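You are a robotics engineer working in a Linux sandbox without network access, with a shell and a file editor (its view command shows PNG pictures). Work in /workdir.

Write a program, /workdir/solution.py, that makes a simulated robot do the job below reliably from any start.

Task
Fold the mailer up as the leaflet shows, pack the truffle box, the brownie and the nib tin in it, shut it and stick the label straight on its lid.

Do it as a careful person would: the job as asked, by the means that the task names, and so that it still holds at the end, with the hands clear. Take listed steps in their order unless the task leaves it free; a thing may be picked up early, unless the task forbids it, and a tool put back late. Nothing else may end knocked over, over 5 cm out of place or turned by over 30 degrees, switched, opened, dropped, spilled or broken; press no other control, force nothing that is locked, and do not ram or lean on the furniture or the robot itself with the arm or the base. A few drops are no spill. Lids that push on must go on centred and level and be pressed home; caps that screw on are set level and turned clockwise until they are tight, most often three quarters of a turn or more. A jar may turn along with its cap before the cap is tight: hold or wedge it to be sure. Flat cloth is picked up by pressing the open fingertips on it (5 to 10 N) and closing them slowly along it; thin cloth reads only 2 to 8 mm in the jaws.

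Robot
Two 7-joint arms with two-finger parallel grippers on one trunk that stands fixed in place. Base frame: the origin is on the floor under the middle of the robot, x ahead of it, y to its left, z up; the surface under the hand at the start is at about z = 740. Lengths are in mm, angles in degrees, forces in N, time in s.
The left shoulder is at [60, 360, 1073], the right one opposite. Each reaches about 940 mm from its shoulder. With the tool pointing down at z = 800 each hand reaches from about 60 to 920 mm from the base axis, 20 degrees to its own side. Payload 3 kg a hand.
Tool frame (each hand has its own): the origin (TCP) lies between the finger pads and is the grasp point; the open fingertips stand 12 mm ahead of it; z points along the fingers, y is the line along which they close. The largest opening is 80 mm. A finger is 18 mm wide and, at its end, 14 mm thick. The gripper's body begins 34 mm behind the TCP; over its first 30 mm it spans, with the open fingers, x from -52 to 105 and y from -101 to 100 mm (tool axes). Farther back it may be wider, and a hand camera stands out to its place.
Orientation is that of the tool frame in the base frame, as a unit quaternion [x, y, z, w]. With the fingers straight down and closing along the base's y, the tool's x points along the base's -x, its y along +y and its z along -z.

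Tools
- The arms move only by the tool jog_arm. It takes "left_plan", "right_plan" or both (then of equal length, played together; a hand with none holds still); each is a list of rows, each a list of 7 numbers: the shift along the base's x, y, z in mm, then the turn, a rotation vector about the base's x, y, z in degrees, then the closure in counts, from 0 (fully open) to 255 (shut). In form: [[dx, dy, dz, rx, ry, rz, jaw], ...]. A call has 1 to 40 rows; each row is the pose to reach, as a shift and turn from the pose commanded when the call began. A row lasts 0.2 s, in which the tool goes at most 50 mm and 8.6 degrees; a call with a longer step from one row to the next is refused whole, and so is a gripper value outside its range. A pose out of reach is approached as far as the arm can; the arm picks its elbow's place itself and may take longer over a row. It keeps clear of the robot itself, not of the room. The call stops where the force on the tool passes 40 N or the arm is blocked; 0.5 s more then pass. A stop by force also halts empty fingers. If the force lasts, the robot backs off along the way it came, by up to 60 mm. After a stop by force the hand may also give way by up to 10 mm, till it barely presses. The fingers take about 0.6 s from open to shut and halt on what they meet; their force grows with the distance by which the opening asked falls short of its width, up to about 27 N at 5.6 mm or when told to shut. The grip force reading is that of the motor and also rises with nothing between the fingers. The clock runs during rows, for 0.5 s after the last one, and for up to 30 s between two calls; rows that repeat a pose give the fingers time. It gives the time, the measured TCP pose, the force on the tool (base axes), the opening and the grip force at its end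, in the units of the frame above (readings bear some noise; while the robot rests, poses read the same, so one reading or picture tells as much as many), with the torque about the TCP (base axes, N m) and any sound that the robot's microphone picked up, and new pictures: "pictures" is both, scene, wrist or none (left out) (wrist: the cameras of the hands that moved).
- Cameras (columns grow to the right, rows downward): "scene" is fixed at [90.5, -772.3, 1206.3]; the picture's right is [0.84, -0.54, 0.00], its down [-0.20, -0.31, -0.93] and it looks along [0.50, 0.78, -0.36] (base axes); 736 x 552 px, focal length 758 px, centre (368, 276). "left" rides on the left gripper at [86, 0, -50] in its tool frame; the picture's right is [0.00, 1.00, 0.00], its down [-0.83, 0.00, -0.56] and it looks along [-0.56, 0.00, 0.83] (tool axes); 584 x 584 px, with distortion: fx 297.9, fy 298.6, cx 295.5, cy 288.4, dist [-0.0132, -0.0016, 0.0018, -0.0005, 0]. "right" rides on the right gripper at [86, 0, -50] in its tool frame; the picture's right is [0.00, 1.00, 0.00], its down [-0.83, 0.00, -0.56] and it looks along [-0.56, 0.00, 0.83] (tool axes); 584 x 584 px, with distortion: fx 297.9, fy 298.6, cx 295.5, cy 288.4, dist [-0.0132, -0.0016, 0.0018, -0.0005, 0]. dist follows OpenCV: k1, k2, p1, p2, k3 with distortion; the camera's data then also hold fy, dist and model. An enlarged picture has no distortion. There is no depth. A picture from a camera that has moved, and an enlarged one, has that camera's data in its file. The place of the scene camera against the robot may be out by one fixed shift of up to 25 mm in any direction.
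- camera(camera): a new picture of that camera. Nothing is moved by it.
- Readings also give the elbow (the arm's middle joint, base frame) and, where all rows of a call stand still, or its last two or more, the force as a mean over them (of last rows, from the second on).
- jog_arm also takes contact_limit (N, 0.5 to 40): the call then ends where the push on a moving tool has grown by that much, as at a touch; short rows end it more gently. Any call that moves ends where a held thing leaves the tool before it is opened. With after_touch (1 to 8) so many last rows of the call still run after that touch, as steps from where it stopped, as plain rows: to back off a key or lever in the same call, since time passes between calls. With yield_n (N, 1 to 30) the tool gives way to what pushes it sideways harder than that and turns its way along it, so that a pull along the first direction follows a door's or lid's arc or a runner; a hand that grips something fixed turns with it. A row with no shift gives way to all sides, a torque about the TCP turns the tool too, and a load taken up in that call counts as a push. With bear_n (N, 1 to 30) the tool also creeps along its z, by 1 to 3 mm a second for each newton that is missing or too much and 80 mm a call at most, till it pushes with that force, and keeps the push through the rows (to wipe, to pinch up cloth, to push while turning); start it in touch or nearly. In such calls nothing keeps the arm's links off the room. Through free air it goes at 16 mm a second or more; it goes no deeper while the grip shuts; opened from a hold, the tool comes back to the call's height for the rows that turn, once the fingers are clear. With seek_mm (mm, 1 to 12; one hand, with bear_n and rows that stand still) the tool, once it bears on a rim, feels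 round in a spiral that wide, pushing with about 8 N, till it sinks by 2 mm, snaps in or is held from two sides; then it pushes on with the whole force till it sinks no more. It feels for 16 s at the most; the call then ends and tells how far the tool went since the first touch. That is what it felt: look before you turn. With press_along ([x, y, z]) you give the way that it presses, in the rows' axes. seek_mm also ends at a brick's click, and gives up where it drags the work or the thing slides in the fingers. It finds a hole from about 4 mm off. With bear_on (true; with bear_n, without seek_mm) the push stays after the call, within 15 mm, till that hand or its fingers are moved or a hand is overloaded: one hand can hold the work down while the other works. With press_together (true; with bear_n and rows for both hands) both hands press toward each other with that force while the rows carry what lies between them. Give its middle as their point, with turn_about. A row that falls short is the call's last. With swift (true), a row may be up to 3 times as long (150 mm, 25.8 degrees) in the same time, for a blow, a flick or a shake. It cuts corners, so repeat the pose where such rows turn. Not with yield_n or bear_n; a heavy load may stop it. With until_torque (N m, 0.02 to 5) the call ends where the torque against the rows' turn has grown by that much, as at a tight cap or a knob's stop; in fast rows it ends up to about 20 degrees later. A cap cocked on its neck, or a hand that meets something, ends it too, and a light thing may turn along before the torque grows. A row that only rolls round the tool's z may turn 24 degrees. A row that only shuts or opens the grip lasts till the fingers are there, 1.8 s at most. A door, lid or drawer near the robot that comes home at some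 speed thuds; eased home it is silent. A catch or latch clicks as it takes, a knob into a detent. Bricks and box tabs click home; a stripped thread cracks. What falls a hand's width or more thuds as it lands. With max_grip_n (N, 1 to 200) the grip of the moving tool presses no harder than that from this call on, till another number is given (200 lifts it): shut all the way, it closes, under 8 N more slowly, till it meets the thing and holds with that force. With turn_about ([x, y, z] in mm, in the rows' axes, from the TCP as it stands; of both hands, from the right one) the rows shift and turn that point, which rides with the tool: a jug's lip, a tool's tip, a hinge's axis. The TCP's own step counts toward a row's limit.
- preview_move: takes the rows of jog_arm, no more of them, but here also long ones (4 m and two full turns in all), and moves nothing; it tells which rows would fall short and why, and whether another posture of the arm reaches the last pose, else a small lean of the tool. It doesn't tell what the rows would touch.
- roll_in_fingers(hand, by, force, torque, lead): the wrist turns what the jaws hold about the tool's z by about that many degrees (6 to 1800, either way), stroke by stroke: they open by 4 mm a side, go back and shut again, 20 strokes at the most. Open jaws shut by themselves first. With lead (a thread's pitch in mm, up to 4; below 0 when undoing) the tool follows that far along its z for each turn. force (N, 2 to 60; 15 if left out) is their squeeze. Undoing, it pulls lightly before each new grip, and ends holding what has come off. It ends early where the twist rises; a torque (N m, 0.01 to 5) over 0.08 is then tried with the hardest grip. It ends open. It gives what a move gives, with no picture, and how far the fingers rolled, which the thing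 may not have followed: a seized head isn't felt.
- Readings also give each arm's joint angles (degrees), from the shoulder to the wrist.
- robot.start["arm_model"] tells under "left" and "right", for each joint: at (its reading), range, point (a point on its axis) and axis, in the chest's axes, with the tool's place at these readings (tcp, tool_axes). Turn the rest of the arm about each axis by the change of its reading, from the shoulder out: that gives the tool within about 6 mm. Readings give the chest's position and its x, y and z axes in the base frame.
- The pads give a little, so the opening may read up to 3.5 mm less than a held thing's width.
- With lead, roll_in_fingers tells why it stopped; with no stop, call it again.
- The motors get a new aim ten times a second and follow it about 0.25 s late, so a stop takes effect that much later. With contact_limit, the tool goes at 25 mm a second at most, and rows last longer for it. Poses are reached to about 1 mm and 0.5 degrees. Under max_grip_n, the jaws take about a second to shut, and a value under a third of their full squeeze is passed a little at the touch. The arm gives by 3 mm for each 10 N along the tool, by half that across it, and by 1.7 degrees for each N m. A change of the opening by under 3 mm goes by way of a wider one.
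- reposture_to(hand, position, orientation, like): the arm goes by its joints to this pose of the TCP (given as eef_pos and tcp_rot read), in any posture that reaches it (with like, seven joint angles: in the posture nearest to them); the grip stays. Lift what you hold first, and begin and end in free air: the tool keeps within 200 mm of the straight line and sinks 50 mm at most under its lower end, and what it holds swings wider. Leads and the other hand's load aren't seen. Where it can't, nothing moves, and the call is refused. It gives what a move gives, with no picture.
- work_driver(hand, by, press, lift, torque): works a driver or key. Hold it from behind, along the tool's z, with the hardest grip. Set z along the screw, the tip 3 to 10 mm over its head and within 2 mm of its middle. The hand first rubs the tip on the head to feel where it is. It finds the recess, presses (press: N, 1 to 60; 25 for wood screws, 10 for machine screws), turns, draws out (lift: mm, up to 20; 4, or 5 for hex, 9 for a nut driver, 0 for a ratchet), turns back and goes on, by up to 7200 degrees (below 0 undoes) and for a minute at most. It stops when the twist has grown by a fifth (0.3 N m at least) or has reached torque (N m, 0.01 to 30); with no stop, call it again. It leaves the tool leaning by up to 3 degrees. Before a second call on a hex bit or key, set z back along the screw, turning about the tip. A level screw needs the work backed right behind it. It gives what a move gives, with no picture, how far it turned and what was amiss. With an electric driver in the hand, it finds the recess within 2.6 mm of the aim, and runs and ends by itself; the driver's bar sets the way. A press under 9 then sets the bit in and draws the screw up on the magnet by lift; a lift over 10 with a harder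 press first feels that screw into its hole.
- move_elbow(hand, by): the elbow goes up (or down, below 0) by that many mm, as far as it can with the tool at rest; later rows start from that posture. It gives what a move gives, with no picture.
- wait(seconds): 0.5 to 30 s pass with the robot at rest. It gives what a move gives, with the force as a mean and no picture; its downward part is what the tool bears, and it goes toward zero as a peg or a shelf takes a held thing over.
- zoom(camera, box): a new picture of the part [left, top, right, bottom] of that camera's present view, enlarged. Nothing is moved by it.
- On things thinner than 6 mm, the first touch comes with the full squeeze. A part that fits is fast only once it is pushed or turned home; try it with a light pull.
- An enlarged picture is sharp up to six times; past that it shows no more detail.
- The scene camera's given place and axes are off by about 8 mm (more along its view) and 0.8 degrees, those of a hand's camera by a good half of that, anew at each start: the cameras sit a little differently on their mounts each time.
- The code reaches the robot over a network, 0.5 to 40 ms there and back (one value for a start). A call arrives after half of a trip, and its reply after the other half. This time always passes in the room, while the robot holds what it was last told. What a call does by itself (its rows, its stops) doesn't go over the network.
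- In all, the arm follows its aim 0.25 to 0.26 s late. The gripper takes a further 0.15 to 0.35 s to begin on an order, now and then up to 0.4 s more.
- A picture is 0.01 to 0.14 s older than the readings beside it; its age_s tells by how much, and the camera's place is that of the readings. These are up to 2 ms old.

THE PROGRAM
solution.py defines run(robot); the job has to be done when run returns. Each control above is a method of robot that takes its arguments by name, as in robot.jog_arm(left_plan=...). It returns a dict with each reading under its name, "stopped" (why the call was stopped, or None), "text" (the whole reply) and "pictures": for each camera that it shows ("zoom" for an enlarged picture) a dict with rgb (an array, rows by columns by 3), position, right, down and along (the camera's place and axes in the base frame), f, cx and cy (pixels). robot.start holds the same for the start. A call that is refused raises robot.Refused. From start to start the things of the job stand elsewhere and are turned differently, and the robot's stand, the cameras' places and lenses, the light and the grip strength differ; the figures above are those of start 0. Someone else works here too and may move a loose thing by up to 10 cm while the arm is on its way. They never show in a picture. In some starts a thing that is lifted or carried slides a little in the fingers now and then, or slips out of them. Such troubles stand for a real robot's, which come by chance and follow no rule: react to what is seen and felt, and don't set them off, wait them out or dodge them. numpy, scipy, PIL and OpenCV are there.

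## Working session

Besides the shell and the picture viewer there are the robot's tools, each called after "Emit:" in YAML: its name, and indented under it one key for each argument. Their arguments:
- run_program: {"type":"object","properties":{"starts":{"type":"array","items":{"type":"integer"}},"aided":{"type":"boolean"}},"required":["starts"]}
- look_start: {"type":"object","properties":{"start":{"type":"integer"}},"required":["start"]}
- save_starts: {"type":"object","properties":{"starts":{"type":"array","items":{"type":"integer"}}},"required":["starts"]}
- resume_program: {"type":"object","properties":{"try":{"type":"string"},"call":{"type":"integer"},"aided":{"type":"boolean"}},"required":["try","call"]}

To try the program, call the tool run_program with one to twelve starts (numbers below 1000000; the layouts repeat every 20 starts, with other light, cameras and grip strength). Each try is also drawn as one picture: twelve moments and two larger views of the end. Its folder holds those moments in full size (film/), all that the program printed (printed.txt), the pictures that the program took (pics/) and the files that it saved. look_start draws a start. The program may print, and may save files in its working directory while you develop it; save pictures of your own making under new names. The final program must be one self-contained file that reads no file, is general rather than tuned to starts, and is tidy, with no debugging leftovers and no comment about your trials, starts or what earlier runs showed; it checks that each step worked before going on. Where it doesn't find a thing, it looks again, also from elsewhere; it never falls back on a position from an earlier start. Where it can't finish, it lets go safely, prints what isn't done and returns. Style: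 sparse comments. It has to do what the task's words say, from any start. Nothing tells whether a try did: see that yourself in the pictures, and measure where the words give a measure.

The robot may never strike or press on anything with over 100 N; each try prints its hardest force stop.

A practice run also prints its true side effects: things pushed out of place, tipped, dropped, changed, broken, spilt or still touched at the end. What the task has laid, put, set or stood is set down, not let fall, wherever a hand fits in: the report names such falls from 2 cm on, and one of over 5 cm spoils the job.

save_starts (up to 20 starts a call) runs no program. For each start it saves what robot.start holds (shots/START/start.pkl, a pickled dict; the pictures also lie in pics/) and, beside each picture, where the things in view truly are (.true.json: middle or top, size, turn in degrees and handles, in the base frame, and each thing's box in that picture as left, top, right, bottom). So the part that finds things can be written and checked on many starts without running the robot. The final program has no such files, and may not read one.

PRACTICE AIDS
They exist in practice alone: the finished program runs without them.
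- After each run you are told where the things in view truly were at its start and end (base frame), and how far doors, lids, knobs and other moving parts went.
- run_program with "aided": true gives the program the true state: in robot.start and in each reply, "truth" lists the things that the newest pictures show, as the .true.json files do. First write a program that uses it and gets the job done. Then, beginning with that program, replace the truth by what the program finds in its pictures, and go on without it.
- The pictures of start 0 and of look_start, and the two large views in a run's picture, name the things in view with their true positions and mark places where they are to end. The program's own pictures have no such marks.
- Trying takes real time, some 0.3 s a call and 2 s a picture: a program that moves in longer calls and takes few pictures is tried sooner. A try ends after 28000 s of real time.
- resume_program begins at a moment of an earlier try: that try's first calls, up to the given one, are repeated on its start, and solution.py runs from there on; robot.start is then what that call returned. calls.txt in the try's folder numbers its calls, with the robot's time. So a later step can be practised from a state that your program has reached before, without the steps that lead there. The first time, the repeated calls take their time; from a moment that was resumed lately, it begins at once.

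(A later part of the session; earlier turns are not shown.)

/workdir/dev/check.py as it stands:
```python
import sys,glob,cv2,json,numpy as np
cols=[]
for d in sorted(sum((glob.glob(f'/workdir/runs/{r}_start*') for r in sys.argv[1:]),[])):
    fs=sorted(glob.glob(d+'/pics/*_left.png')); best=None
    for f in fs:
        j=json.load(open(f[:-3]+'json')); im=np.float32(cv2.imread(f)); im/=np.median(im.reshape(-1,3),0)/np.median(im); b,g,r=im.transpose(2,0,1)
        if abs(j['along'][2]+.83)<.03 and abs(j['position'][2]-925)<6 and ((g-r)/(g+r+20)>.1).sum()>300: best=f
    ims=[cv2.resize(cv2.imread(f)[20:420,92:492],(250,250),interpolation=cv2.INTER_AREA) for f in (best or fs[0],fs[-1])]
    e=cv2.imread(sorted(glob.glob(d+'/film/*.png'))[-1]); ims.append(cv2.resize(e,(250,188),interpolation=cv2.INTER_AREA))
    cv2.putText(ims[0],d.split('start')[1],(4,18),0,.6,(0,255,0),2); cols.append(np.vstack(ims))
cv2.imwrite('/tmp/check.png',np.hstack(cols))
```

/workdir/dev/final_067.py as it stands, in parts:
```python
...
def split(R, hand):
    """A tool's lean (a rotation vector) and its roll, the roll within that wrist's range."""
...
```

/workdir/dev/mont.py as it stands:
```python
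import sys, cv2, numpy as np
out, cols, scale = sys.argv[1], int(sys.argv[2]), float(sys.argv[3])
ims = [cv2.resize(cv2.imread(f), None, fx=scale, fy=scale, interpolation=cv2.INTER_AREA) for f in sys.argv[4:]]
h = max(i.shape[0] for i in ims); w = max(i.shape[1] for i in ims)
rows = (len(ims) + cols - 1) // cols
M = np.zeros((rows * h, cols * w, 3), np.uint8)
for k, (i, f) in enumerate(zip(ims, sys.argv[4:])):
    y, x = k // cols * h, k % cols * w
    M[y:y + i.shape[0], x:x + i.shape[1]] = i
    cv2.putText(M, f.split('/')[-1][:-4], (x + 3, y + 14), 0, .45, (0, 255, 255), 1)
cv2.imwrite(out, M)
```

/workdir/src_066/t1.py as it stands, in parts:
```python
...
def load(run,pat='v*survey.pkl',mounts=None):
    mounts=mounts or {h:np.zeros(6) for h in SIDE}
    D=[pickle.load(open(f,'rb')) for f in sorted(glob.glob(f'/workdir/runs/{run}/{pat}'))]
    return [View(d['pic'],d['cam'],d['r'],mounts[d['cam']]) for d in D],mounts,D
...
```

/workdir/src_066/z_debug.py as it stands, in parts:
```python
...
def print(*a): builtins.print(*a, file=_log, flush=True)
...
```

```bash
cd /workdir; cp -r src src_067
python3 dev/check.py 067; python3 - <<'E'
import cv2,numpy as np
im=cv2.imread('/tmp/check.png')[:500]; w=im.shape[1]//2
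cv2.imwrite('/tmp/check.png',cv2.resize(np.vstack([im[:,:w],im[:,w:]]),None,fx=.8,fy=.8,interpolation=cv2.INTER_AREA))
E
tail -175 runs/067_start367/calls.txt | head -135 | awk '{printf "%s:%d%s ", $1,$2,substr($4,1,1)}'; echo; python3 - <<'E'
import glob,json
for f in sorted(glob.glob('/workdir/runs/067_start367/pics/*.json'))[-42:]:
    j=json.load(open(f)); print(f.split('/')[-1][:5],[int(x) for x in j['position']],end='; ')
E
```

```text
275:433c 276:436j 277:437j 278:437c 279:439j 280:441j 281:442j 282:442c 283:444j 284:445j 285:453j 286:453c 287:453c 288:456j 289:457j 290:458j 291:459j 292:459c 293:461j 294:462m 295:465j 296:467j 297:468j 298:470j 299:472j 300:475j 301:477j 302:478j 303:480j 304:482j 305:484j 306:485j 307:486j 308:488j 309:490j 310:490c 311:491j 312:494j 313:499j 314:505w 315:507j 316:508j 317:512j 318:512c 319:513j 320:514j 321:518j 322:520j 323:522j 324:524j 325:532j 326:533j 327:538j 328:540j 329:541j 330:542j 331:544j 332:545j 333:546j 334:547j 335:549j 336:550j 337:552j 338:552j 339:554j 340:557j 341:558j 342:560j 343:567j 344:567c 345:567c 346:570j 347:570c 348:570c 349:573j 350:574j 351:575j 352:577j 353:577c 354:586j 355:587j 356:590j 357:592j 358:593j 359:595j 360:596j 361:597j 362:598j 363:599j 364:601j 365:602j 366:604j 367:605j 368:607j 369:609j 370:610j 371:612j 372:619j 373:621m 374:621c 375:621c 376:623j 377:623c 378:623c 379:626j 380:628j 381:629j 382:630j 383:630c 384:639j 385:640j 386:643j 387:645j 388:647j 389:648j 390:649j 391:650j 392:651j 393:653j 394:654j 395:655j 396:657j 397:658j 398:662w 399:663j 400:665j 401:667j 402:667c 403:667c 404:672j 405:672c 406:675j 407:676m 408:678j 409:686j 
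268_l [527, 252, 875]; 276_r [440, -310, 1008]; 277_l [354, -47, 888]; 278_r [440, -310, 1008]; 286_l [370, -35, 927]; 287_r [440, -310, 1008]; 291_l [541, 196, 931]; 293_l [543, 196, 874]; 301_r [440, -309, 1009]; 302_l [349, -78, 889]; 303_r [440, -309, 1009]; 309_l [364, -81, 928]; 310_r [440, -309, 1009]; 313_l [422, 142, 893]; 314_r [445, -248, 989]; 317_r [445, -250, 989]; 322_r [476, -192, 988]; 326_l [477, 220, 990]; 327_r [478, -192, 988]; 332_l [476, 220, 990]; 352_r [544, -173, 1065]; 360_r [519, -221, 1007]; 388_l [518, 217, 1132]; 389_r [520, -187, 1128]; 391_l [488, 212, 989]; 392_r [435, -198, 990]; 398_r [434, -198, 990]; 420_l [547, 210, 1130]; 421_r [490, -192, 1128]; 423_l [497, 205, 990]; 424_r [455, -193, 989]; 429_r [455, -193, 989]; 449_l [501, 206, 992]; 450_r [400, -112, 981]; 452_r [524, -499, 978]; 462_l [614, 233, 967]; 465_l [614, 232, 967]; 466_l [614, 233, 967]; 482_l [360, 34, 959]; 483_r [478, -238, 1009]; 484_l [360, 34, 959]; 485_r [478, -238, 1009]; 
```

View /tmp/check.png

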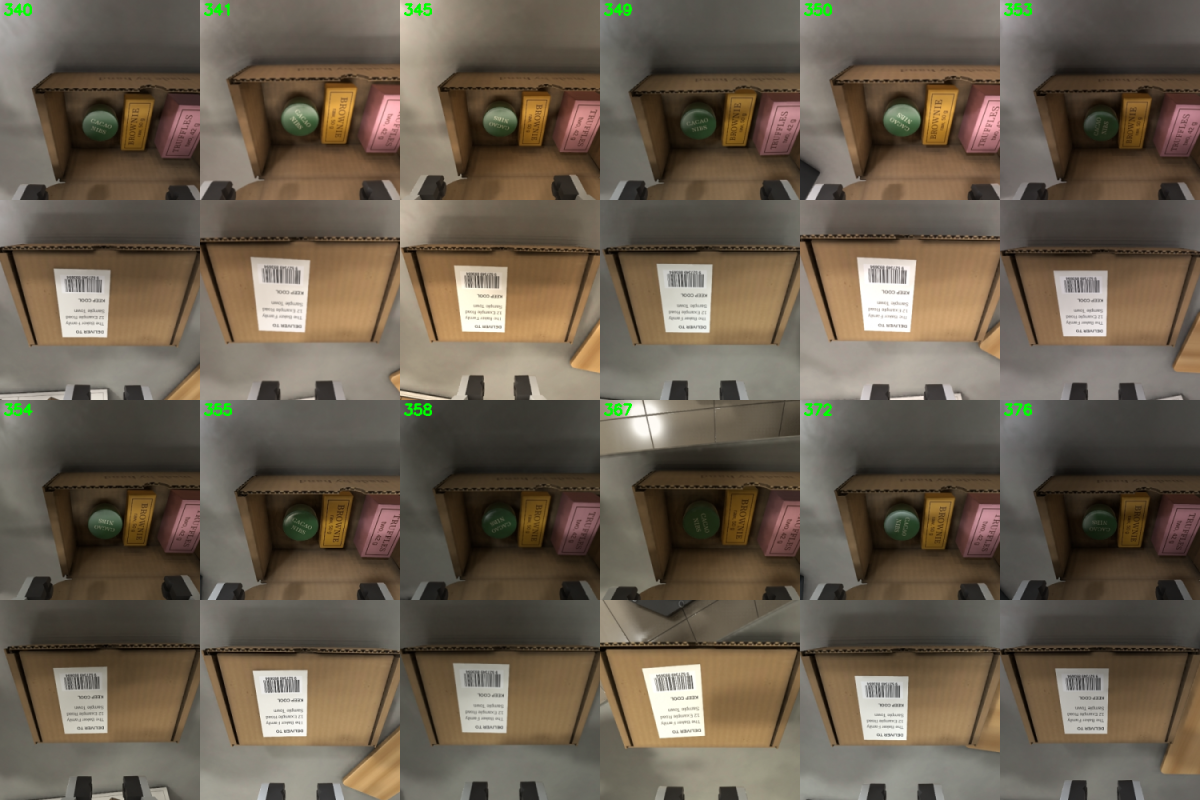

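```bash
cd /workdir; cmp solution.py dev/final_067.py && echo same; wc solution.py; ls runs | tail -30; ls runs/067_start367 runs/067_start367/pics; cat runs/067_start367/printed.txt
```

```text
same
 1902 11339 83744 solution.py
062_start269
062_start274
064_start1
064_start105
064_start260
064_start9
065_start303
065_start306
065_start311
065_start316
065_start319
066_start322
066_start324
066_start327
066_start328
066_start332
066_start337
066_start338
067_start340
067_start341
067_start345
067_start349
067_start350
067_start353
067_start354
067_start355
067_start358
067_start367
067_start372
067_start376
runs/067_start367:
calls.txt
film
film.png
pics
printed.txt
solution.py

runs/067_start367/pics:
000_left.json
000_left.png
000_right.json
000_right.png
000_scene.json
000_scene.png
002_left.json
002_left.png
003_right.json
003_right.png
006_left.json
006_left.png
007_right.json
007_right.png
009_left.json
009_left.png
010_right.json
010_right.png
013_left.json
013_left.png
014_right.json
014_right.png
017_left.json
017_left.png
018_right.json
018_right.png
024_left.json
024_left.png
025_right.json
025_right.png
027_left.json
027_left.png
028_right.json
028_right.png
035_left.json
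035_left.png
036_right.json
036_right.png
039_left.json
039_left.png
040_right.json
040_right.png
046_right.json
046_right.png
063_left.json
063_left.png
064_right.json
064_right.png
070_left.json
070_left.png
071_right.json
071_right.png
077_right.json
077_right.png
092_right.json
092_right.png
110_right.json
110_right.png
114_left.json
114_left.png
115_right.json
115_right.png
120_right.json
120_right.png
134_left.json
134_left.png
135_right.json
135_right.png
137_left.json
137_left.png
138_right.json
138_right.png
142_left.json
142_left.png
146_left.json
146_left.png
162_left.json
162_left.png
173_left.json
173_left.png
190_left.json
190_left.png
191_right.json
191_right.png
194_right.json
194_right.png
198_right.json
198_right.png
214_right.json
214_right.png
225_right.json
225_right.png
243_left.json
243_left.png
245_left.json
245_left.png
253_right.json
253_right.png
254_left.json
254_left.png
255_right.json
255_right.png
261_left.json
261_left.png
262_right.json
262_right.png
266_left.json
266_left.png
268_left.json
268_left.png
276_right.json
276_right.png
277_left.json
277_left.png
278_right.json
278_right.png
286_left.json
286_left.png
287_right.json
287_right.png
291_left.json
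291_left.png
293_left.json
293_left.png
301_right.json
301_right.png
302_left.json
302_left.png
303_right.json
303_right.png
309_left.json
309_left.png
310_right.json
310_right.png
313_left.json
313_left.png
314_right.json
314_right.png
317_right.json
317_right.png
322_right.json
322_right.png
326_left.json
326_left.png
327_right.json
327_right.png
332_left.json
332_left.png
352_right.json
352_right.png
360_right.json
360_right.png
388_left.json
388_left.png
389_right.json
389_right.png
391_left.json
391_left.png
392_right.json
392_right.png
398_right.json
398_right.png
420_left.json
420_left.png
421_right.json
421_right.png
423_left.json
423_left.png
424_right.json
424_right.png
429_right.json
429_right.png
449_left.json
449_left.png
450_right.json
450_right.png
452_right.json
452_right.png
462_left.json
462_left.png
465_left.json
465_left.png
466_left.json
466_left.png
482_left.json
482_left.png
483_right.json
483_right.png
484_left.json
484_left.png
485_right.json
485_right.png
Trouble while trying to shut the mailer: stopped in row 3 (right hand): the force on the tool passed its limit at 44 N (the readings are from after the stop); the commanded pose is now the measured one
Trouble while trying to shut the mailer: stopped in row 3 (right hand): the force on the tool passed its limit at 47 N (the readings are from after the stop); the commanded pose is now the measured one
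Done.
```

```bash
cd /workdir; cat src/f_pack.py; cat src/g_main.py
```

```text
# ---------------------------------------------------------------- packing, shutting, labelling

# width, height of the grip over the thing's foot, grip force
GRIPS = {'truffle box': (40, 34, 12), 'brownie': (34, 19, 7), 'nib tin': (45, 22, 12)}
# where across the box the hand comes down and lets go, how high, and its lean, which keeps a finger off the wall
BERTHS = {'truffle box': (50, 50, 42, 12), 'brownie': (-12, 1, 32, 0), 'nib tin': (-44, -44, 37.5, -5)}
# where across the box a thing should lie, and the height and lean of the hand that pushes it there
PUSHES = {'truffle box': (54, 35, 0), 'brownie': (1, 28, -8)}
CORNERS = [(56, 138), (-56, 98)]
LABEL_TOOL = rz(-12) @ rx(54) @ DOWN


def packing_place(b, favourite):
    tools = [('left', p, DOWN) for p in ((-45, 265, 90), (-35, 160, 100), (-8, 50, 135), (-5, -45, 40))]
    tools += [(h, (-56.5, v * s, z), sideways(h, 18, True)) for h, s in SIDE.items() for v, z in ((66, 47), (84, 130))]
    tools += [('right', (0, -275, 170), sideways('right', 55))]
    return b.best_place(tools, favourite, [(u, v, t.state[:2], 150) for t in b.unpacked() for u, v in CORNERS])


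def shutting_place(b):
    tools = [(h, (u, v * s, z), sideways(h, lean)) for h, s in SIDE.items() for u, v, z, lean in
             ((-5, 107, 73, 84), (-5, 187, 100, 84), (116, 162, 92, 78), (116, 128, 92, 78), (58, 90, 92, 78))]
    return b.best_place(tools + [('right', (-30, -20, 80), sideways('right', 0, True))], (480, 10, 0))


def move_to(b, hand, goal):
    """Slides the folded mailer to the goal, unless it is about there."""
    M = b.box.frame
    if np.linalg.norm(goal.origin - M.origin) > 22 or abs(wrap(goal.yaw - M.yaw)) > 7:
        put_back(b)
        take_hold(b, hand, goal)
        release(b, hand)


def lane(b, p, near, far):
    """The left hand's way from the mailer's front round its lid towards a point, between two heights."""
    M = b.box.frame
    u, v, _ = M.local(p)
    return [beside(b, 'left', M, -45, 265, near, M.R @ DOWN), beside(b, 'left', M, u, max(v, 265), far, M.R @ DOWN)]


def grip_pose(thing, height, most=20):
    """The hand over a thing; close to the shoulder the wrist leans away, so that the arm need not fold up."""
    F = Frame(*thing.state[:2], wrap(thing['yaw'] + 20, 180) - 20)
    p = F(-5, 0, height)
    axis = np.cross(UP, p - SHOULDER['left'])
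    for lean in range(0, most + 1, 2):
        R = rotmat(lean * axis / np.linalg.norm(axis)) @ F.R @ DOWN
        if stretch('left', p, R[:, 2]) > FOLDED - 15:
            break
    return p, R


def finger_room(b, thing):
    """How far the fingers that come down round a thing stay from the other goods."""
    width, grip, _ = GRIPS[thing.name]
    p, R = grip_pose(thing, thing['z'] + grip, 14)
    fingers = np.vstack(finger_blocks(width + 22)) @ R.T + p
    gaps = [-cv2.pointPolygonTest(other.slabs[0].outline, (u, v), True)
            for other in b.unpacked() if other is not thing
            for u, v, z in other.frame.local(fingers) if z < other['z'] + other.slabs[0].high + 1.5]
    return min(gaps, default=100)


def turn_tin(b, tin):
    """The tin is round, so its yaw is the one at which it is best gripped."""
    def merit(yaw):
        tin.expect('yaw', yaw, 0)
        return min(finger_room(b, tin), 15) - abs(yaw) / 30

    tin.expect('yaw', max(range(-90, 61, 15), key=merit), 0)


def seen(thing, views, share=.4):
    """Whether the thing is about where it was; its place is brought up to date."""
    before = thing.state.copy()
    thing.slack[:] = 10, 10, 10 * (thing.name != 'nib tin'), 0, 0
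    if thing.fit(views, (20, 14, 8, 5, 3, 3))[0] > share and np.linalg.norm(thing.state[:2] - before[:2]) < 20:
        return True
    thing.state = before
    return False


def seek(b):
    """Finds the mailer, the board and the goods anew, since one of them is not where it was."""
    views = [b.view('left')] + park(b)
    b.look(views=views[1:], rough=True)
    views += b.station(590, 300, 34)
    b.find(b.board, views, b.box, share=.15)
    for good in b.unpacked():
        good.state[3:], good.slack[3:] = (6, 0), 0
        b.find(good, views, share=.15)
        on_board = np.all(np.abs(b.board.frame.local(good.frame.origin))[:2] < (130, 70))
        good.expect('z', 3 if within(b.box.frame, good) else 12 * on_board, 0)
    park(b)


def look_at(b, thing):
    """Brings the left hand over a thing, and the places of the goods up to date."""
    if thing.name == 'nib tin':
        turn_tin(b, thing)
    for height in (140, thing['z'] + GRIPS[thing.name][1] + 50):
        b.go('left', (*grip_pose(thing, height), 80), rest=1)
        if not seen(thing, [b.view('left')]):
            seek(b)
            raise Failed(f'the {thing.name} is not where it was')


def pick_up(b, thing):
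    hand = 'left'
    width, grip, force = GRIPS[thing.name]
    p, R = grip_pose(thing, thing['z'] + grip, 14)
    p[2] = max(p[2], over_table(p, R, width + 22, thing['z'] + 2)[2])
    b.go(hand, (p + 40 * UP, R, width + 22), rest=2)
    if not b.go(hand, (p,), step=5, rest=1, contact_limit=5):
        if b.pose(hand)[0][2] > p[2] + 5:
            b.shift(hand, 60 * UP)
            seek(b)
            raise Failed(f'the fingers do not get round the {thing.name}')
        b.shift(hand, 1.5 * UP)
    b.go(hand, (None, None, width + 4), rest=1, max_grip_n=force)
    b.go(hand, (None, None, 0), rest=7)
    b.take(hand, thing.name, width - 14)
    b.go(hand, (p + 15 * UP, None, None, 8), (vec(*p[:2], TABLE + grip + 60),), step=20)


def put_down(b, hand, p, R):
    b.go(hand, (vec(*p[:2], b.aim[hand][0][2]), R), (p + 25 * UP,), step=25)
    b.go(hand, (p,), step=5, rest=1, contact_limit=4)
    del b.load[hand]
    b.go(hand, (None, None, min(b.width(hand) + 16, 80)), rest=5)
    b.shift(hand, 100 * UP, max_grip_n=200)


def move_tin(b, tin):
    """Sets the tin on a free part of the board."""
    look_at(b, tin)
    pick_up(b, tin)
    p, R = b.load['left'][2]
    offset, others = p - tin.frame(0, 0, tin['z']), [t.frame.origin for t in b.unpacked() if t is not tin]

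    def merit(spot):
        apart = min(np.linalg.norm(spot - other) for other in others)
        return min(apart, 110) + min(stretch('left', spot + offset, R[:, 2]), FOLDED) - np.linalg.norm(spot - p) / 20

    spot = max((b.board.frame(u, v, 12) for u in steps(90, 15) for v in steps(30, 15)), key=merit)
    put_down(b, 'left', spot + offset, R)
    tin.state[[0, 1, 3]] = *spot[:2], 12


def fetch(b, thing):
    b.both({'left': lane(b, thing.frame.origin, 130, 135), 'right': [(*side_view('right', b.box.frame, 275, 170), 80)]})
    look_at(b, thing)
    if thing is not b.goods[-1] and finger_room(b, thing) < 2:
        move_tin(b, b.goods[-1])
        look_at(b, thing)
    pick_up(b, thing)


def set_down(b, thing):
    hand, M = 'left', b.box.frame
    (width, grip, _), (v, berth, z, lean) = GRIPS[thing.name], BERTHS[thing.name]
    b.both({hand: [*lane(b, b.aim[hand][0], grip + 75, grip + 60)[::-1], (M(-25, v, grip + 76),)],
            'right': [side_view('right', M, 275, 170)]}, step=30, rest=1)
    M = b.look_again('right')
    p, held, twin = b.pose(hand)[0], vec(-5, 0, grip), copy.deepcopy(thing)
    twin.state[:] = *(p - M.R @ held)[:2], M.yaw, p[2] - held[2] - TABLE, 0
    twin.slack[:] = 5, 5, 2 * (thing.name != 'nib tin'), 4, 6
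    if twin.fit([b.view(hand), b.view('right')], (20, 12, 8, 5, 3))[0] > .35:
        held = (p - twin.frame(0, 0, twin['z'])) @ M.R
    u, z, R = np.clip(4 + held[0], -14, -1), max(z, held[2] + 4), M.R @ rx(lean) @ DOWN
    b.go(hand, (M(u, v, grip + 78), R), rest=1)
    for _ in range(3):
        b.go(hand, (M(u, v, z),), step=5, rest=1, contact_limit=4)
        height = M.local(b.pose(hand)[0])[2]
        if height < max(z + 3.5, held[2] + 19):
            break
        v, left_at = v + 4 * np.sign(lean), v
        b.go(hand, (M(u, left_at, height + 8), R), (M(u, v, height + 8),), step=4, rest=1)
    else:
        raise Failed(f'the {thing.name} does not go in')
    if not lean:
        b.go(hand, (M(u, berth, z if height < z + 2 else height + 1),), step=4, rest=1)
        v = berth
    del b.load[hand]
    thing.state[:] = *M(u - held[0], v + grip * sin(lean), 0)[:2], M.yaw, 3, 0
    b.go(hand, (None, None, width + 7), rest=5)
    b.go(hand, (M(u, v - 35 * sin(lean) - 3 * (not lean), 95),), step=25)


def push_over(b, thing):
    """Pushes a packed thing to the left if it leaves no room for the next; gives whether that was needed."""
    hand, M, half = 'left', b.box.frame, GRIPS[thing.name][0] / 2
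    (at, v, _), (berth, z, lean) = M.local(thing.frame.origin), PUSHES[thing.name]
    if v > berth - 7:
        return False
    u, v = np.clip(at, -20, -1), max(v - half - 22 - 10 * abs(sin(thing['yaw'] - M.yaw)), -64)
    b.go(hand, (M(u, v, 85), M.R @ rx(lean) @ DOWN, 0), (M(u, v, 58),), step=20, rest=1)
    if b.go(hand, (M(u, v, z),), step=5, contact_limit=4):
        b.go(hand, (M(u, berth - half - 14, z),), step=4, rest=1)
        thing.state[:2] = M(at, berth, 0)[:2]
    p = b.pose(hand)[0] + M.R @ vec(0, -4, 3)
    b.go(hand, (p, None, None, 4), (p + 60 * UP,))
    return True


def check_packed(b, thing):
    for _ in range(3):
        M = b.box.frame
        b.go('left', (M(-8, np.clip(M.local(thing.frame.origin)[1], -50, 50), 135), M.R @ DOWN, 80), rest=1, max_grip_n=200)
        if not (seen(thing, [b.view('left')], .3) and within(b.look('right'), thing)):
            b.go('left', beside(b, 'left', M, -45, 265, 135))
            seek(b)
            raise Failed(f'the {thing.name} is not seen in the mailer')
        if thing.name not in PUSHES or not push_over(b, thing):
            break
    b.done.add(thing.name)
    b.go('left', beside(b, 'left', M, -45, 265, 135))


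def pack(b, thing):
    if not within(b.box.frame, thing):
        move_to(b, 'right', packing_place(b, (*b.box.state[:2], wrap(b.box['yaw']))))
        if 'left' not in b.load:
            fetch(b, thing)
        set_down(b, thing)
    else:
        M = b.box.frame
        b.both({'left': lane(b, M.origin, 135, 135)[:1], 'right': [side_view('right', M, 275, 170)]})
    check_packed(b, thing)


def hold_rim(b, hand, M):
    s, R = SIDE[hand], M.R @ sideways(hand, 84)
    corner = R @ vec(-8.8, 0, TIP)
    b.go(hand, (M(-5, 175 * s, 100) - corner, R, 56), (M(-5, 135 * s, 73) - corner,),
         (M(-5, 95.5 * s, 69) - corner, None, None, 12))
    b.press(hand, 20)


def leave_rim(b, hand, M):
    p = b.pose(hand)[0]
    b.go(hand, (p + M.R @ vec(0, 2 * SIDE[hand], 16), None, None, 8), (p + M.R @ vec(0, 90 * SIDE[hand], 30),), step=25)


def fold_wing(b, hand, M):
    wing = f'{hand} wing'
    if wing not in b.done:
        squeeze_flap(b, hand, lambda d, r: M(56.5 - d, (87 + r * (.88 if r > 0 else 1)) * SIDE[hand], 89),
                     M.R @ sideways(hand, 78), 30, 5)
        b.box.expect(wing, 94, 3)
        b.done.add(wing)


def lid_way(lean):
    return vec(-sin(lean), 0, cos(lean))


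def tuck_crease(lean):
    return vec(56.5, 0, 62.5) + 109.5 * lid_way(lean)


def fold_tuck(b, M):
    box, hand = b.box, 'right'

    def at(lean, fold, v=70, width=0):
        Q = ry(-lean - fold)
        return M(*(tuck_crease(lean) + Q @ vec(0, -v, 41 + (v - 70) * .2))), M.R @ Q @ sideways(hand, 77), width

    box.expect('lid', box['lid'], 5)
    b.go(hand, (M(20, -210, 170),), at(box['back'] + box['lid'] - 90, box['tuck'], 160, 50), rest=1)
    b.look(hand, slack=1.5)
    lean, fold = box['back'] + box['lid'] - 90, box['tuck']
    b.go(hand, at(lean, fold, 70, 50), step=20)
    b.go(hand, at(lean, fold), rest=3)
    if b.width(hand) < 1:
        raise Failed('the tuck flap was missed')
    box.expect('tuck', 59, 12)
    b.go(hand, *[at(lean - a / 10, a) for a in between(fold + 5, 114, 4.7)], rest=1)
    b.call('wait', seconds=5)
    b.go(hand, *[at(lean - (a - 60) / 6, a) for a in between(114, 62, 7)])
    if b.width(hand) < 1:
        raise Failed('the tuck flap slipped out of the fingers')
    box.expect('tuck', 60, 4)
    b.done.add('tuck flap')
    b.go(hand, at(lean, 62, 70, 22), rest=2)
    b.go(hand, at(lean, 62, 160, 22), (M(40, -220, 170), M.R @ sideways(hand, 70)), step=25, rest=1)
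    b.look(hand, slack=1.5)


def close_lid(b, M):
    """One finger rides behind the lid and one on the tuck flap, which they steer in behind the front wall."""
    hand, R = 'right', M.R @ sideways('right', 0, True)

    def behind(lean, back, width=56):
        p = tuck_crease(lean) - back * lid_way(lean) + 1.5 * lid_way(lean - 90)
        return M(*(p + vec(-width / 2, -20, TIP))), R, width

    def roof(lean, fold):
        span = vec(-56, 0, 0) - 1.5 * (lid_way(lean + fold - 90) - lid_way(lean - 90))
        return behind(lean, np.linalg.solve(np.c_[lid_way(lean), lid_way(lean + fold)][::2], span[::2])[0])

    first = np.clip(b.box['back'] + b.box['lid'] - 100, -12, 38)
    b.go(hand, (*beside(b, hand, M, 20, 250, 200, M.R @ sideways(hand, 30)), 80), beside(b, hand, M, 30, 230, 260, R),
         (behind(first, 8, 80)[0] + 75 * UP,))
    b.box.expect('lid', 50, 25)
    b.go(hand, *[behind(a, np.interp(a, [10, 50], [8, 14]), 80) for a in between(first, 50, 4)], step=20)
    b.go(hand, *[behind(50, 14, width) for width in (74, 68, 62, 56, 56)])
    marks = np.array([(50, 56), (51, 75), (52, 90), (54, 105), (55, 114), (60, 114), (67, 109)])
    for first, last in zip(marks, marks[1:]):
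        b.go(hand, *[roof(*mark) for mark in np.linspace(first, last, int((np.abs(last - first) / (2, 4)).max()) + 2)[1:]])
    b.go(hand, *[behind(*mark) for mark in ((69, 50), (71, 42), (74, 34), (78, 28), (82, 25))])
    b.go(hand, *[behind(a, 24) for a in (84, 86, 88)])
    b.press(hand, 10)
    b.call('wait', seconds=3)
    b.go(hand, (b.aim[hand][0] + 20 * UP, None, None, 8), (M(-10, -40, 190),))


def shut(b):
    M = b.box.frame
    b.both({h: [beside(b, h, M, -40), (*side_view(h, M), 56)] for h in SIDE}, rest=1)
    M = b.look(*SIDE)
    if 'left wing' not in b.done:
        hold_rim(b, 'right', M)
        M = b.look_again('left')
        fold_wing(b, 'left', M)
    hold_rim(b, 'left', M)
    if 'right' in b.pressing:
        leave_rim(b, 'right', M)
    else:
        M = b.look_again('right')
    if 'tuck flap' not in b.done:
        fold_tuck(b, M)
    if 'right wing' not in b.done:
        b.go('right', (M(70, -190, 105),))
        fold_wing(b, 'right', b.box.frame)
    close_lid(b, b.box.frame)
    leave_rim(b, 'left', M)
    b.go('left', side_view('left', M), rest=1)
    check_shut(b)


def check_shut(b):
    box, views = b.box, [b.view(h).without(b.board) for h in SIDE]
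    for hinge in ('back', 'lid', 'tuck'):
        box.expect(hinge, 90, 1)
    box.scan(box.scorer(views), lid=np.arange(0, -91, -6), x=steps(3, 3), y=steps(3, 3))
    if box['lid'] < 80:
        box.expect('lid', box['lid'], 8)
        box.expect('tuck', 70, 10)
        raise Failed('the lid does not stay shut')
    box.expect('lid', 90, 1)
    b.look(views=views)


def peel_label(b):
    label, hand = b.label, 'right'
    for _ in range(4):
        L = label.frame
        b.go(hand, (vec(*b.aim[hand][0][:2], TABLE + 200),), (L(0, 0, 190), L.R @ DOWN, 80), rest=1)
        view = b.view(hand)
        if label.fit([view], (20, 14, 8, 5, 3, 3))[0] > .6 and np.linalg.norm(label.frame.origin - L.origin) < 20:
            break
        views = [view] + park(b)
        b.find(label, views, b.leaflet)
        place_feeder(b, views)
        park(b)
    else:
        raise Failed('the label is not seen clearly')
    L = label.frame
    b.go(hand, (L(-60, -120, 150), L.R @ rx(30) @ DOWN), (L(-42, -70, 98), L.R @ LABEL_TOOL, 26), (L(-37, -48, 87),))
    b.go(hand, (L(-33, -27, 80),), step=5, rest=1)
    b.go(hand, *[(None, None, width) for width in (14, 10.5, 7, 3.5, 0)], rest=4)
    b.take(hand, 'label', -1)
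    b.go(hand, (L(-40, -24, 93),), (L(-110, -21, 103),), step=6)
    b.go(hand, (L(-130, -20, 160),))


def label_tool(F, z):
    """The right hand's pose with the label's far corner so high over the lid."""
    return F(*(vec(40, 8, 63.5 + z) + rz(-12) @ rx(-36) @ rz(12) @ vec(-73, -55, 0))), F.R @ LABEL_TOOL


def aim_label(b):
    """Shows the held label to the left camera, before the lid; gives the frame that lays it straight."""
    M = b.box.frame
    F = Frame(*M(0, 58, 0)[:2], M.yaw)
    b.go('right', label_tool(M, 70), label_tool(F, 32), rest=1)
    M, usual = b.look_again('left'), vec(-2, -13.5, 114)
    label, views = make_block('label', pale, 80, 56, .5, usual[2], rz(-12)[:, 0]), [b.view('left')]
    label.state[:], label.slack[:] = (*F(*usual)[:2], F.yaw + 7, usual[2], -38), (5, 4, 6, 2, 2)
    share, size = label.fit(views, (10, 7, 5, 3, 3))
    if share < .3 or size < 12:
        del b.load['right']
        raise Failed('the label is not seen in the fingers')
    off = np.clip(F.local(label.frame.origin) - usual - (6, 0, 0), (-8, -2, 0), 8)
    return Frame(*M(*-off)[:2], M.yaw + np.clip(1.5 - wrap(label['yaw'] - F.yaw), -10, 10))


def stick_label(b):
    """The right hand lays the label's far corner on the lid, where a left finger pins it before the jaws open."""
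    M, tool = b.box.frame, rz(-30) @ sideways('left', 24, True)
    if 'right' not in b.load:
        peel_label(b)
    b.go('left', (*at_ease('left', M(24, 200, 215), M.R @ tool), 0), rest=1)
    b.look('left')
    F, M = aim_label(b), b.box.frame
    corners = tip_corners(M.R @ tool)
    corner = corners[corners[:, 2] < corners[:, 2].min() + .5].mean(0)

    def finger(z, v=-4):
        return M(26, v, 63 + z) - corner, M.R @ tool, 0

    b.both({'right': [label_tool(F, 32)] * 2 + [label_tool(F, 14)], 'left': [finger(40, 60)]}, rest=1)
    b.both({'right': [label_tool(F, 0)], 'left': [finger(14)]}, step=5, rest=1)
    b.go('left', finger(3), step=3, rest=1)
    del b.load['right']
    b.done.add('label')
    b.both({'right': [(None, None, 16), (None, None, 28), (label_tool(F, -2)[0], None, 38)],
            'left': [finger(0), finger(-2)]}, step=1.5, rest=2)
    b.bear('left', 8, 5)
    b.shift('right', M.R @ vec(0, -35, 3), step=4)
    b.go('right', (b.aim['right'][0] + M.R @ vec(-20, -90, 80),), side_view('right', M, 260, 170))
    b.let_go('left', 60)


def smooth_label(b):
    label, M = b.label, b.box.frame
    b.both({'left': [(M(20, 0, 170), M.R @ DOWN, 22)], 'right': [side_view('right', M, 275, 170)]}, rest=1)
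    M = b.look(*SIDE)
    label.colour, label.state[:], label.slack[:] = pale, (*M(0, -20, 0)[:2], M.yaw, 62, 0), (8, 8, 5, 1.5, 2)
    views = [b.view(h) for h in SIDE]
    label.scan(label.scorer(views), x=steps(12, 4), y=steps(12, 4), yaw=steps(10, 5))
    if label.fit(views)[0] < .35:
        raise Failed('the label is not seen on the lid')
    L = label.frame
    for u in (29, 10, -10, -29):
        b.go('left', (L(u, 0, 72 + TIP), L.R @ DOWN), (L(u, 0, 65.5 + u / 30 + TIP), None, None, 6))
        b.bear('left', 5, 6)
        b.go('left', (b.pose('left')[0] + 10 * UP,))
    b.go('left', (M(0, 60, 200),), beside(b, 'left', M, -20, 230, 220))
    if abs(wrap(L.yaw - M.yaw, 180)) > 6:
        print('The label sits askew.')


# ---------------------------------------------------------------- the job

def clear_hands(b):
    """Lets go of the mailer, backs out along the fingers and looks at it from above."""
    for hand in SIDE:
        p, R = b.aim[hand] = b.pose(hand)
        if b.load.get(hand, [None])[0] == 'front wall':
            del b.load[hand]
        with tolerated(f'back the {hand} hand out'):
            if hand not in b.load:
                b.go(hand, (None, None, min(b.width(hand) + 14, 80)), rest=4)
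                b.go(hand, (None,), max_grip_n=200)
            if p[2] < TABLE + 240:
                b.go(hand, (p + 8 * UP - 10 * R[:, 2], None, None, 6), at_ease(hand, p + 30 * UP - 80 * R[:, 2], R), step=20)
    if b.edge:
        with tolerated('look at the mailer'):
            b.look(views=park(b), rough=True)


def put_back(b):
    """Sets what is still in a hand down where it came from."""
    for hand, (name, _, pose) in list(b.load.items()):
        with tolerated(f'put the {name} back'):
            put_down(b, hand, *pose)
            clear_hands(b)


def stages(b):
    return [('find the things', lambda: survey(b)),
            ('square up the mailer', lambda: square_up(b)),
            ('fold the front wall', lambda: fold_front(b)),
            ('fold the back wall', lambda: fold_back(b)),
            ('fold the left side', lambda: fold_side(b, 'left')),
            ('fold the right side', lambda: fold_side(b, 'right')),
            *((f'pack the {thing.name}', lambda thing=thing: pack(b, thing)) for thing in b.goods),
            ('make room for shutting', lambda: move_to(b, 'left', shutting_place(b))),
            ('shut the mailer', lambda: shut(b)),
            ('stick the label on', lambda: 'label' in b.done or stick_label(b)),
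            ('press the label down', lambda: smooth_label(b))]


def work(b, todo):
    while todo:
        what, stage = todo[0]
        if any(map(b.wound_up, SIDE)):
            clear_hands(b)
        for _ in range(6):
            try:
                stage()
                break
            except Failed as trouble:
                print(f'Trouble while trying to {what}: {trouble}')
                clear_hands(b)
        else:
            put_back(b)
            print('Not done: ' + ', '.join(what for what, _ in todo) + '.')
            return
        todo.pop(0)
    print('Done.')


def run(robot):
    b = Job(robot)
    work(b, stages(b))
```

```bash
cd /workdir; sed -n 318,470p runs/067_start367/calls.txt | cut -c1-260
```

```text
318 512.0 s camera
319 513.1 s jog_arm
320 514.9 s jog_arm
321 518.1 s jog_arm
322 520.0 s jog_arm
323 522.2 s jog_arm
324 524.1 s jog_arm
325 532.6 s jog_arm
326 533.9 s jog_arm
327 538.5 s jog_arm
328 540.0 s jog_arm
329 541.5 s jog_arm
330 542.8 s jog_arm
331 544.2 s jog_arm
332 545.3 s jog_arm
333 546.4 s jog_arm
334 547.7 s jog_arm
335 549.2 s jog_arm
336 550.4 s jog_arm
337 552.1 s jog_arm
338 552.8 s jog_arm
339 554.7 s jog_arm
340 557.3 s jog_arm
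341 558.0 s jog_arm
342 560.1 s jog_arm
343 567.5 s jog_arm
344 567.5 s camera
345 567.5 s camera
346 570.5 s jog_arm
347 570.5 s camera
348 570.6 s camera
349 573.4 s jog_arm
350 574.9 s jog_arm
351 575.8 s jog_arm
352 577.1 s jog_arm
353 577.2 s camera
354 586.5 s jog_arm
355 587.4 s jog_arm
356 590.6 s jog_arm
357 592.2 s jog_arm
358 593.7 s jog_arm
359 595.0 s jog_arm
360 596.3 s jog_arm
361 597.5 s jog_arm
362 598.6 s jog_arm
363 599.9 s jog_arm
364 601.4 s jog_arm
365 602.5 s jog_arm
366 604.5 s jog_arm
367 605.2 s jog_arm
368 607.1 s jog_arm
369 609.7 s jog_arm
370 610.4 s jog_arm
371 612.5 s jog_arm
372 619.9 s jog_arm
373 621.0 s move_elbow
374 621.0 s camera
375 621.1 s camera
376 623.7 s jog_arm
377 623.8 s camera
378 623.8 s camera
379 626.6 s jog_arm
380 628.1 s jog_arm
381 629.1 s jog_arm
382 630.4 s jog_arm
383 630.4 s camera
384 639.8 s jog_arm
385 640.6 s jog_arm
386 643.9 s jog_arm
387 645.5 s jog_arm
388 647.0 s jog_arm
389 648.3 s jog_arm
390 649.6 s jog_arm
391 650.8 s jog_arm
392 651.9 s jog_arm
393 653.2 s jog_arm
394 654.7 s jog_arm
395 655.8 s jog_arm
396 657.4 s jog_arm
397 658.7 s jog_arm
398 662.2 s wait
399 663.9 s jog_arm
400 665.8 s jog_arm
401 667.6 s jog_arm
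402 667.6 s camera
403 667.6 s camera
404 672.6 s jog_arm
405 672.6 s camera
406 675.4 s jog_arm
407 676.5 s move_elbow
408 678.2 s jog_arm
409 686.1 s jog_arm
410 687.3 s jog_arm
411 690.2 s jog_arm
412 691.1 s jog_arm
413 699.3 s jog_arm
414 699.3 s camera
415 704.7 s jog_arm
416 706.0 s move_elbow
417 706.0 s camera
418 706.1 s camera
419 708.0 s jog_arm
420 709.3 s move_elbow
421 712.8 s jog_arm
422 713.6 s move_elbow
423 715.2 s jog_arm
424 716.9 s jog_arm
425 718.3 s move_elbow
426 719.8 s jog_arm
427 722.1 s jog_arm
428 726.3 s jog_arm
429 727.3 s move_elbow
430 728.6 s jog_arm
431 733.5 s jog_arm
432 734.5 s move_elbow
433 734.5 s camera
434 734.6 s camera
435 734.7 s camera
436 734.8 s camera
437 736.2 s jog_arm
438 737.9 s jog_arm
439 738.6 s jog_arm
440 739.8 s jog_arm
441 741.5 s jog_arm
442 742.2 s jog_arm
443 743.3 s jog_arm
444 745.1 s jog_arm
445 745.8 s jog_arm
446 746.9 s jog_arm
447 748.6 s jog_arm
448 749.4 s jog_arm
449 751.7 s jog_arm
```

```bash
cd /workdir; P=runs/067_start367/pics; python3 dev/mont.py /tmp/m.png 4 0.8 $P/360_right.png $P/388_left.png $P/389_right.png $P/392_right.png $P/420_left.png $P/421_right.png $P/423_left.png $P/424_right.png $P/449_left.png $P/450_right.png $P/484_left.png $P/485_right.png
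```

```text
(no output)
```

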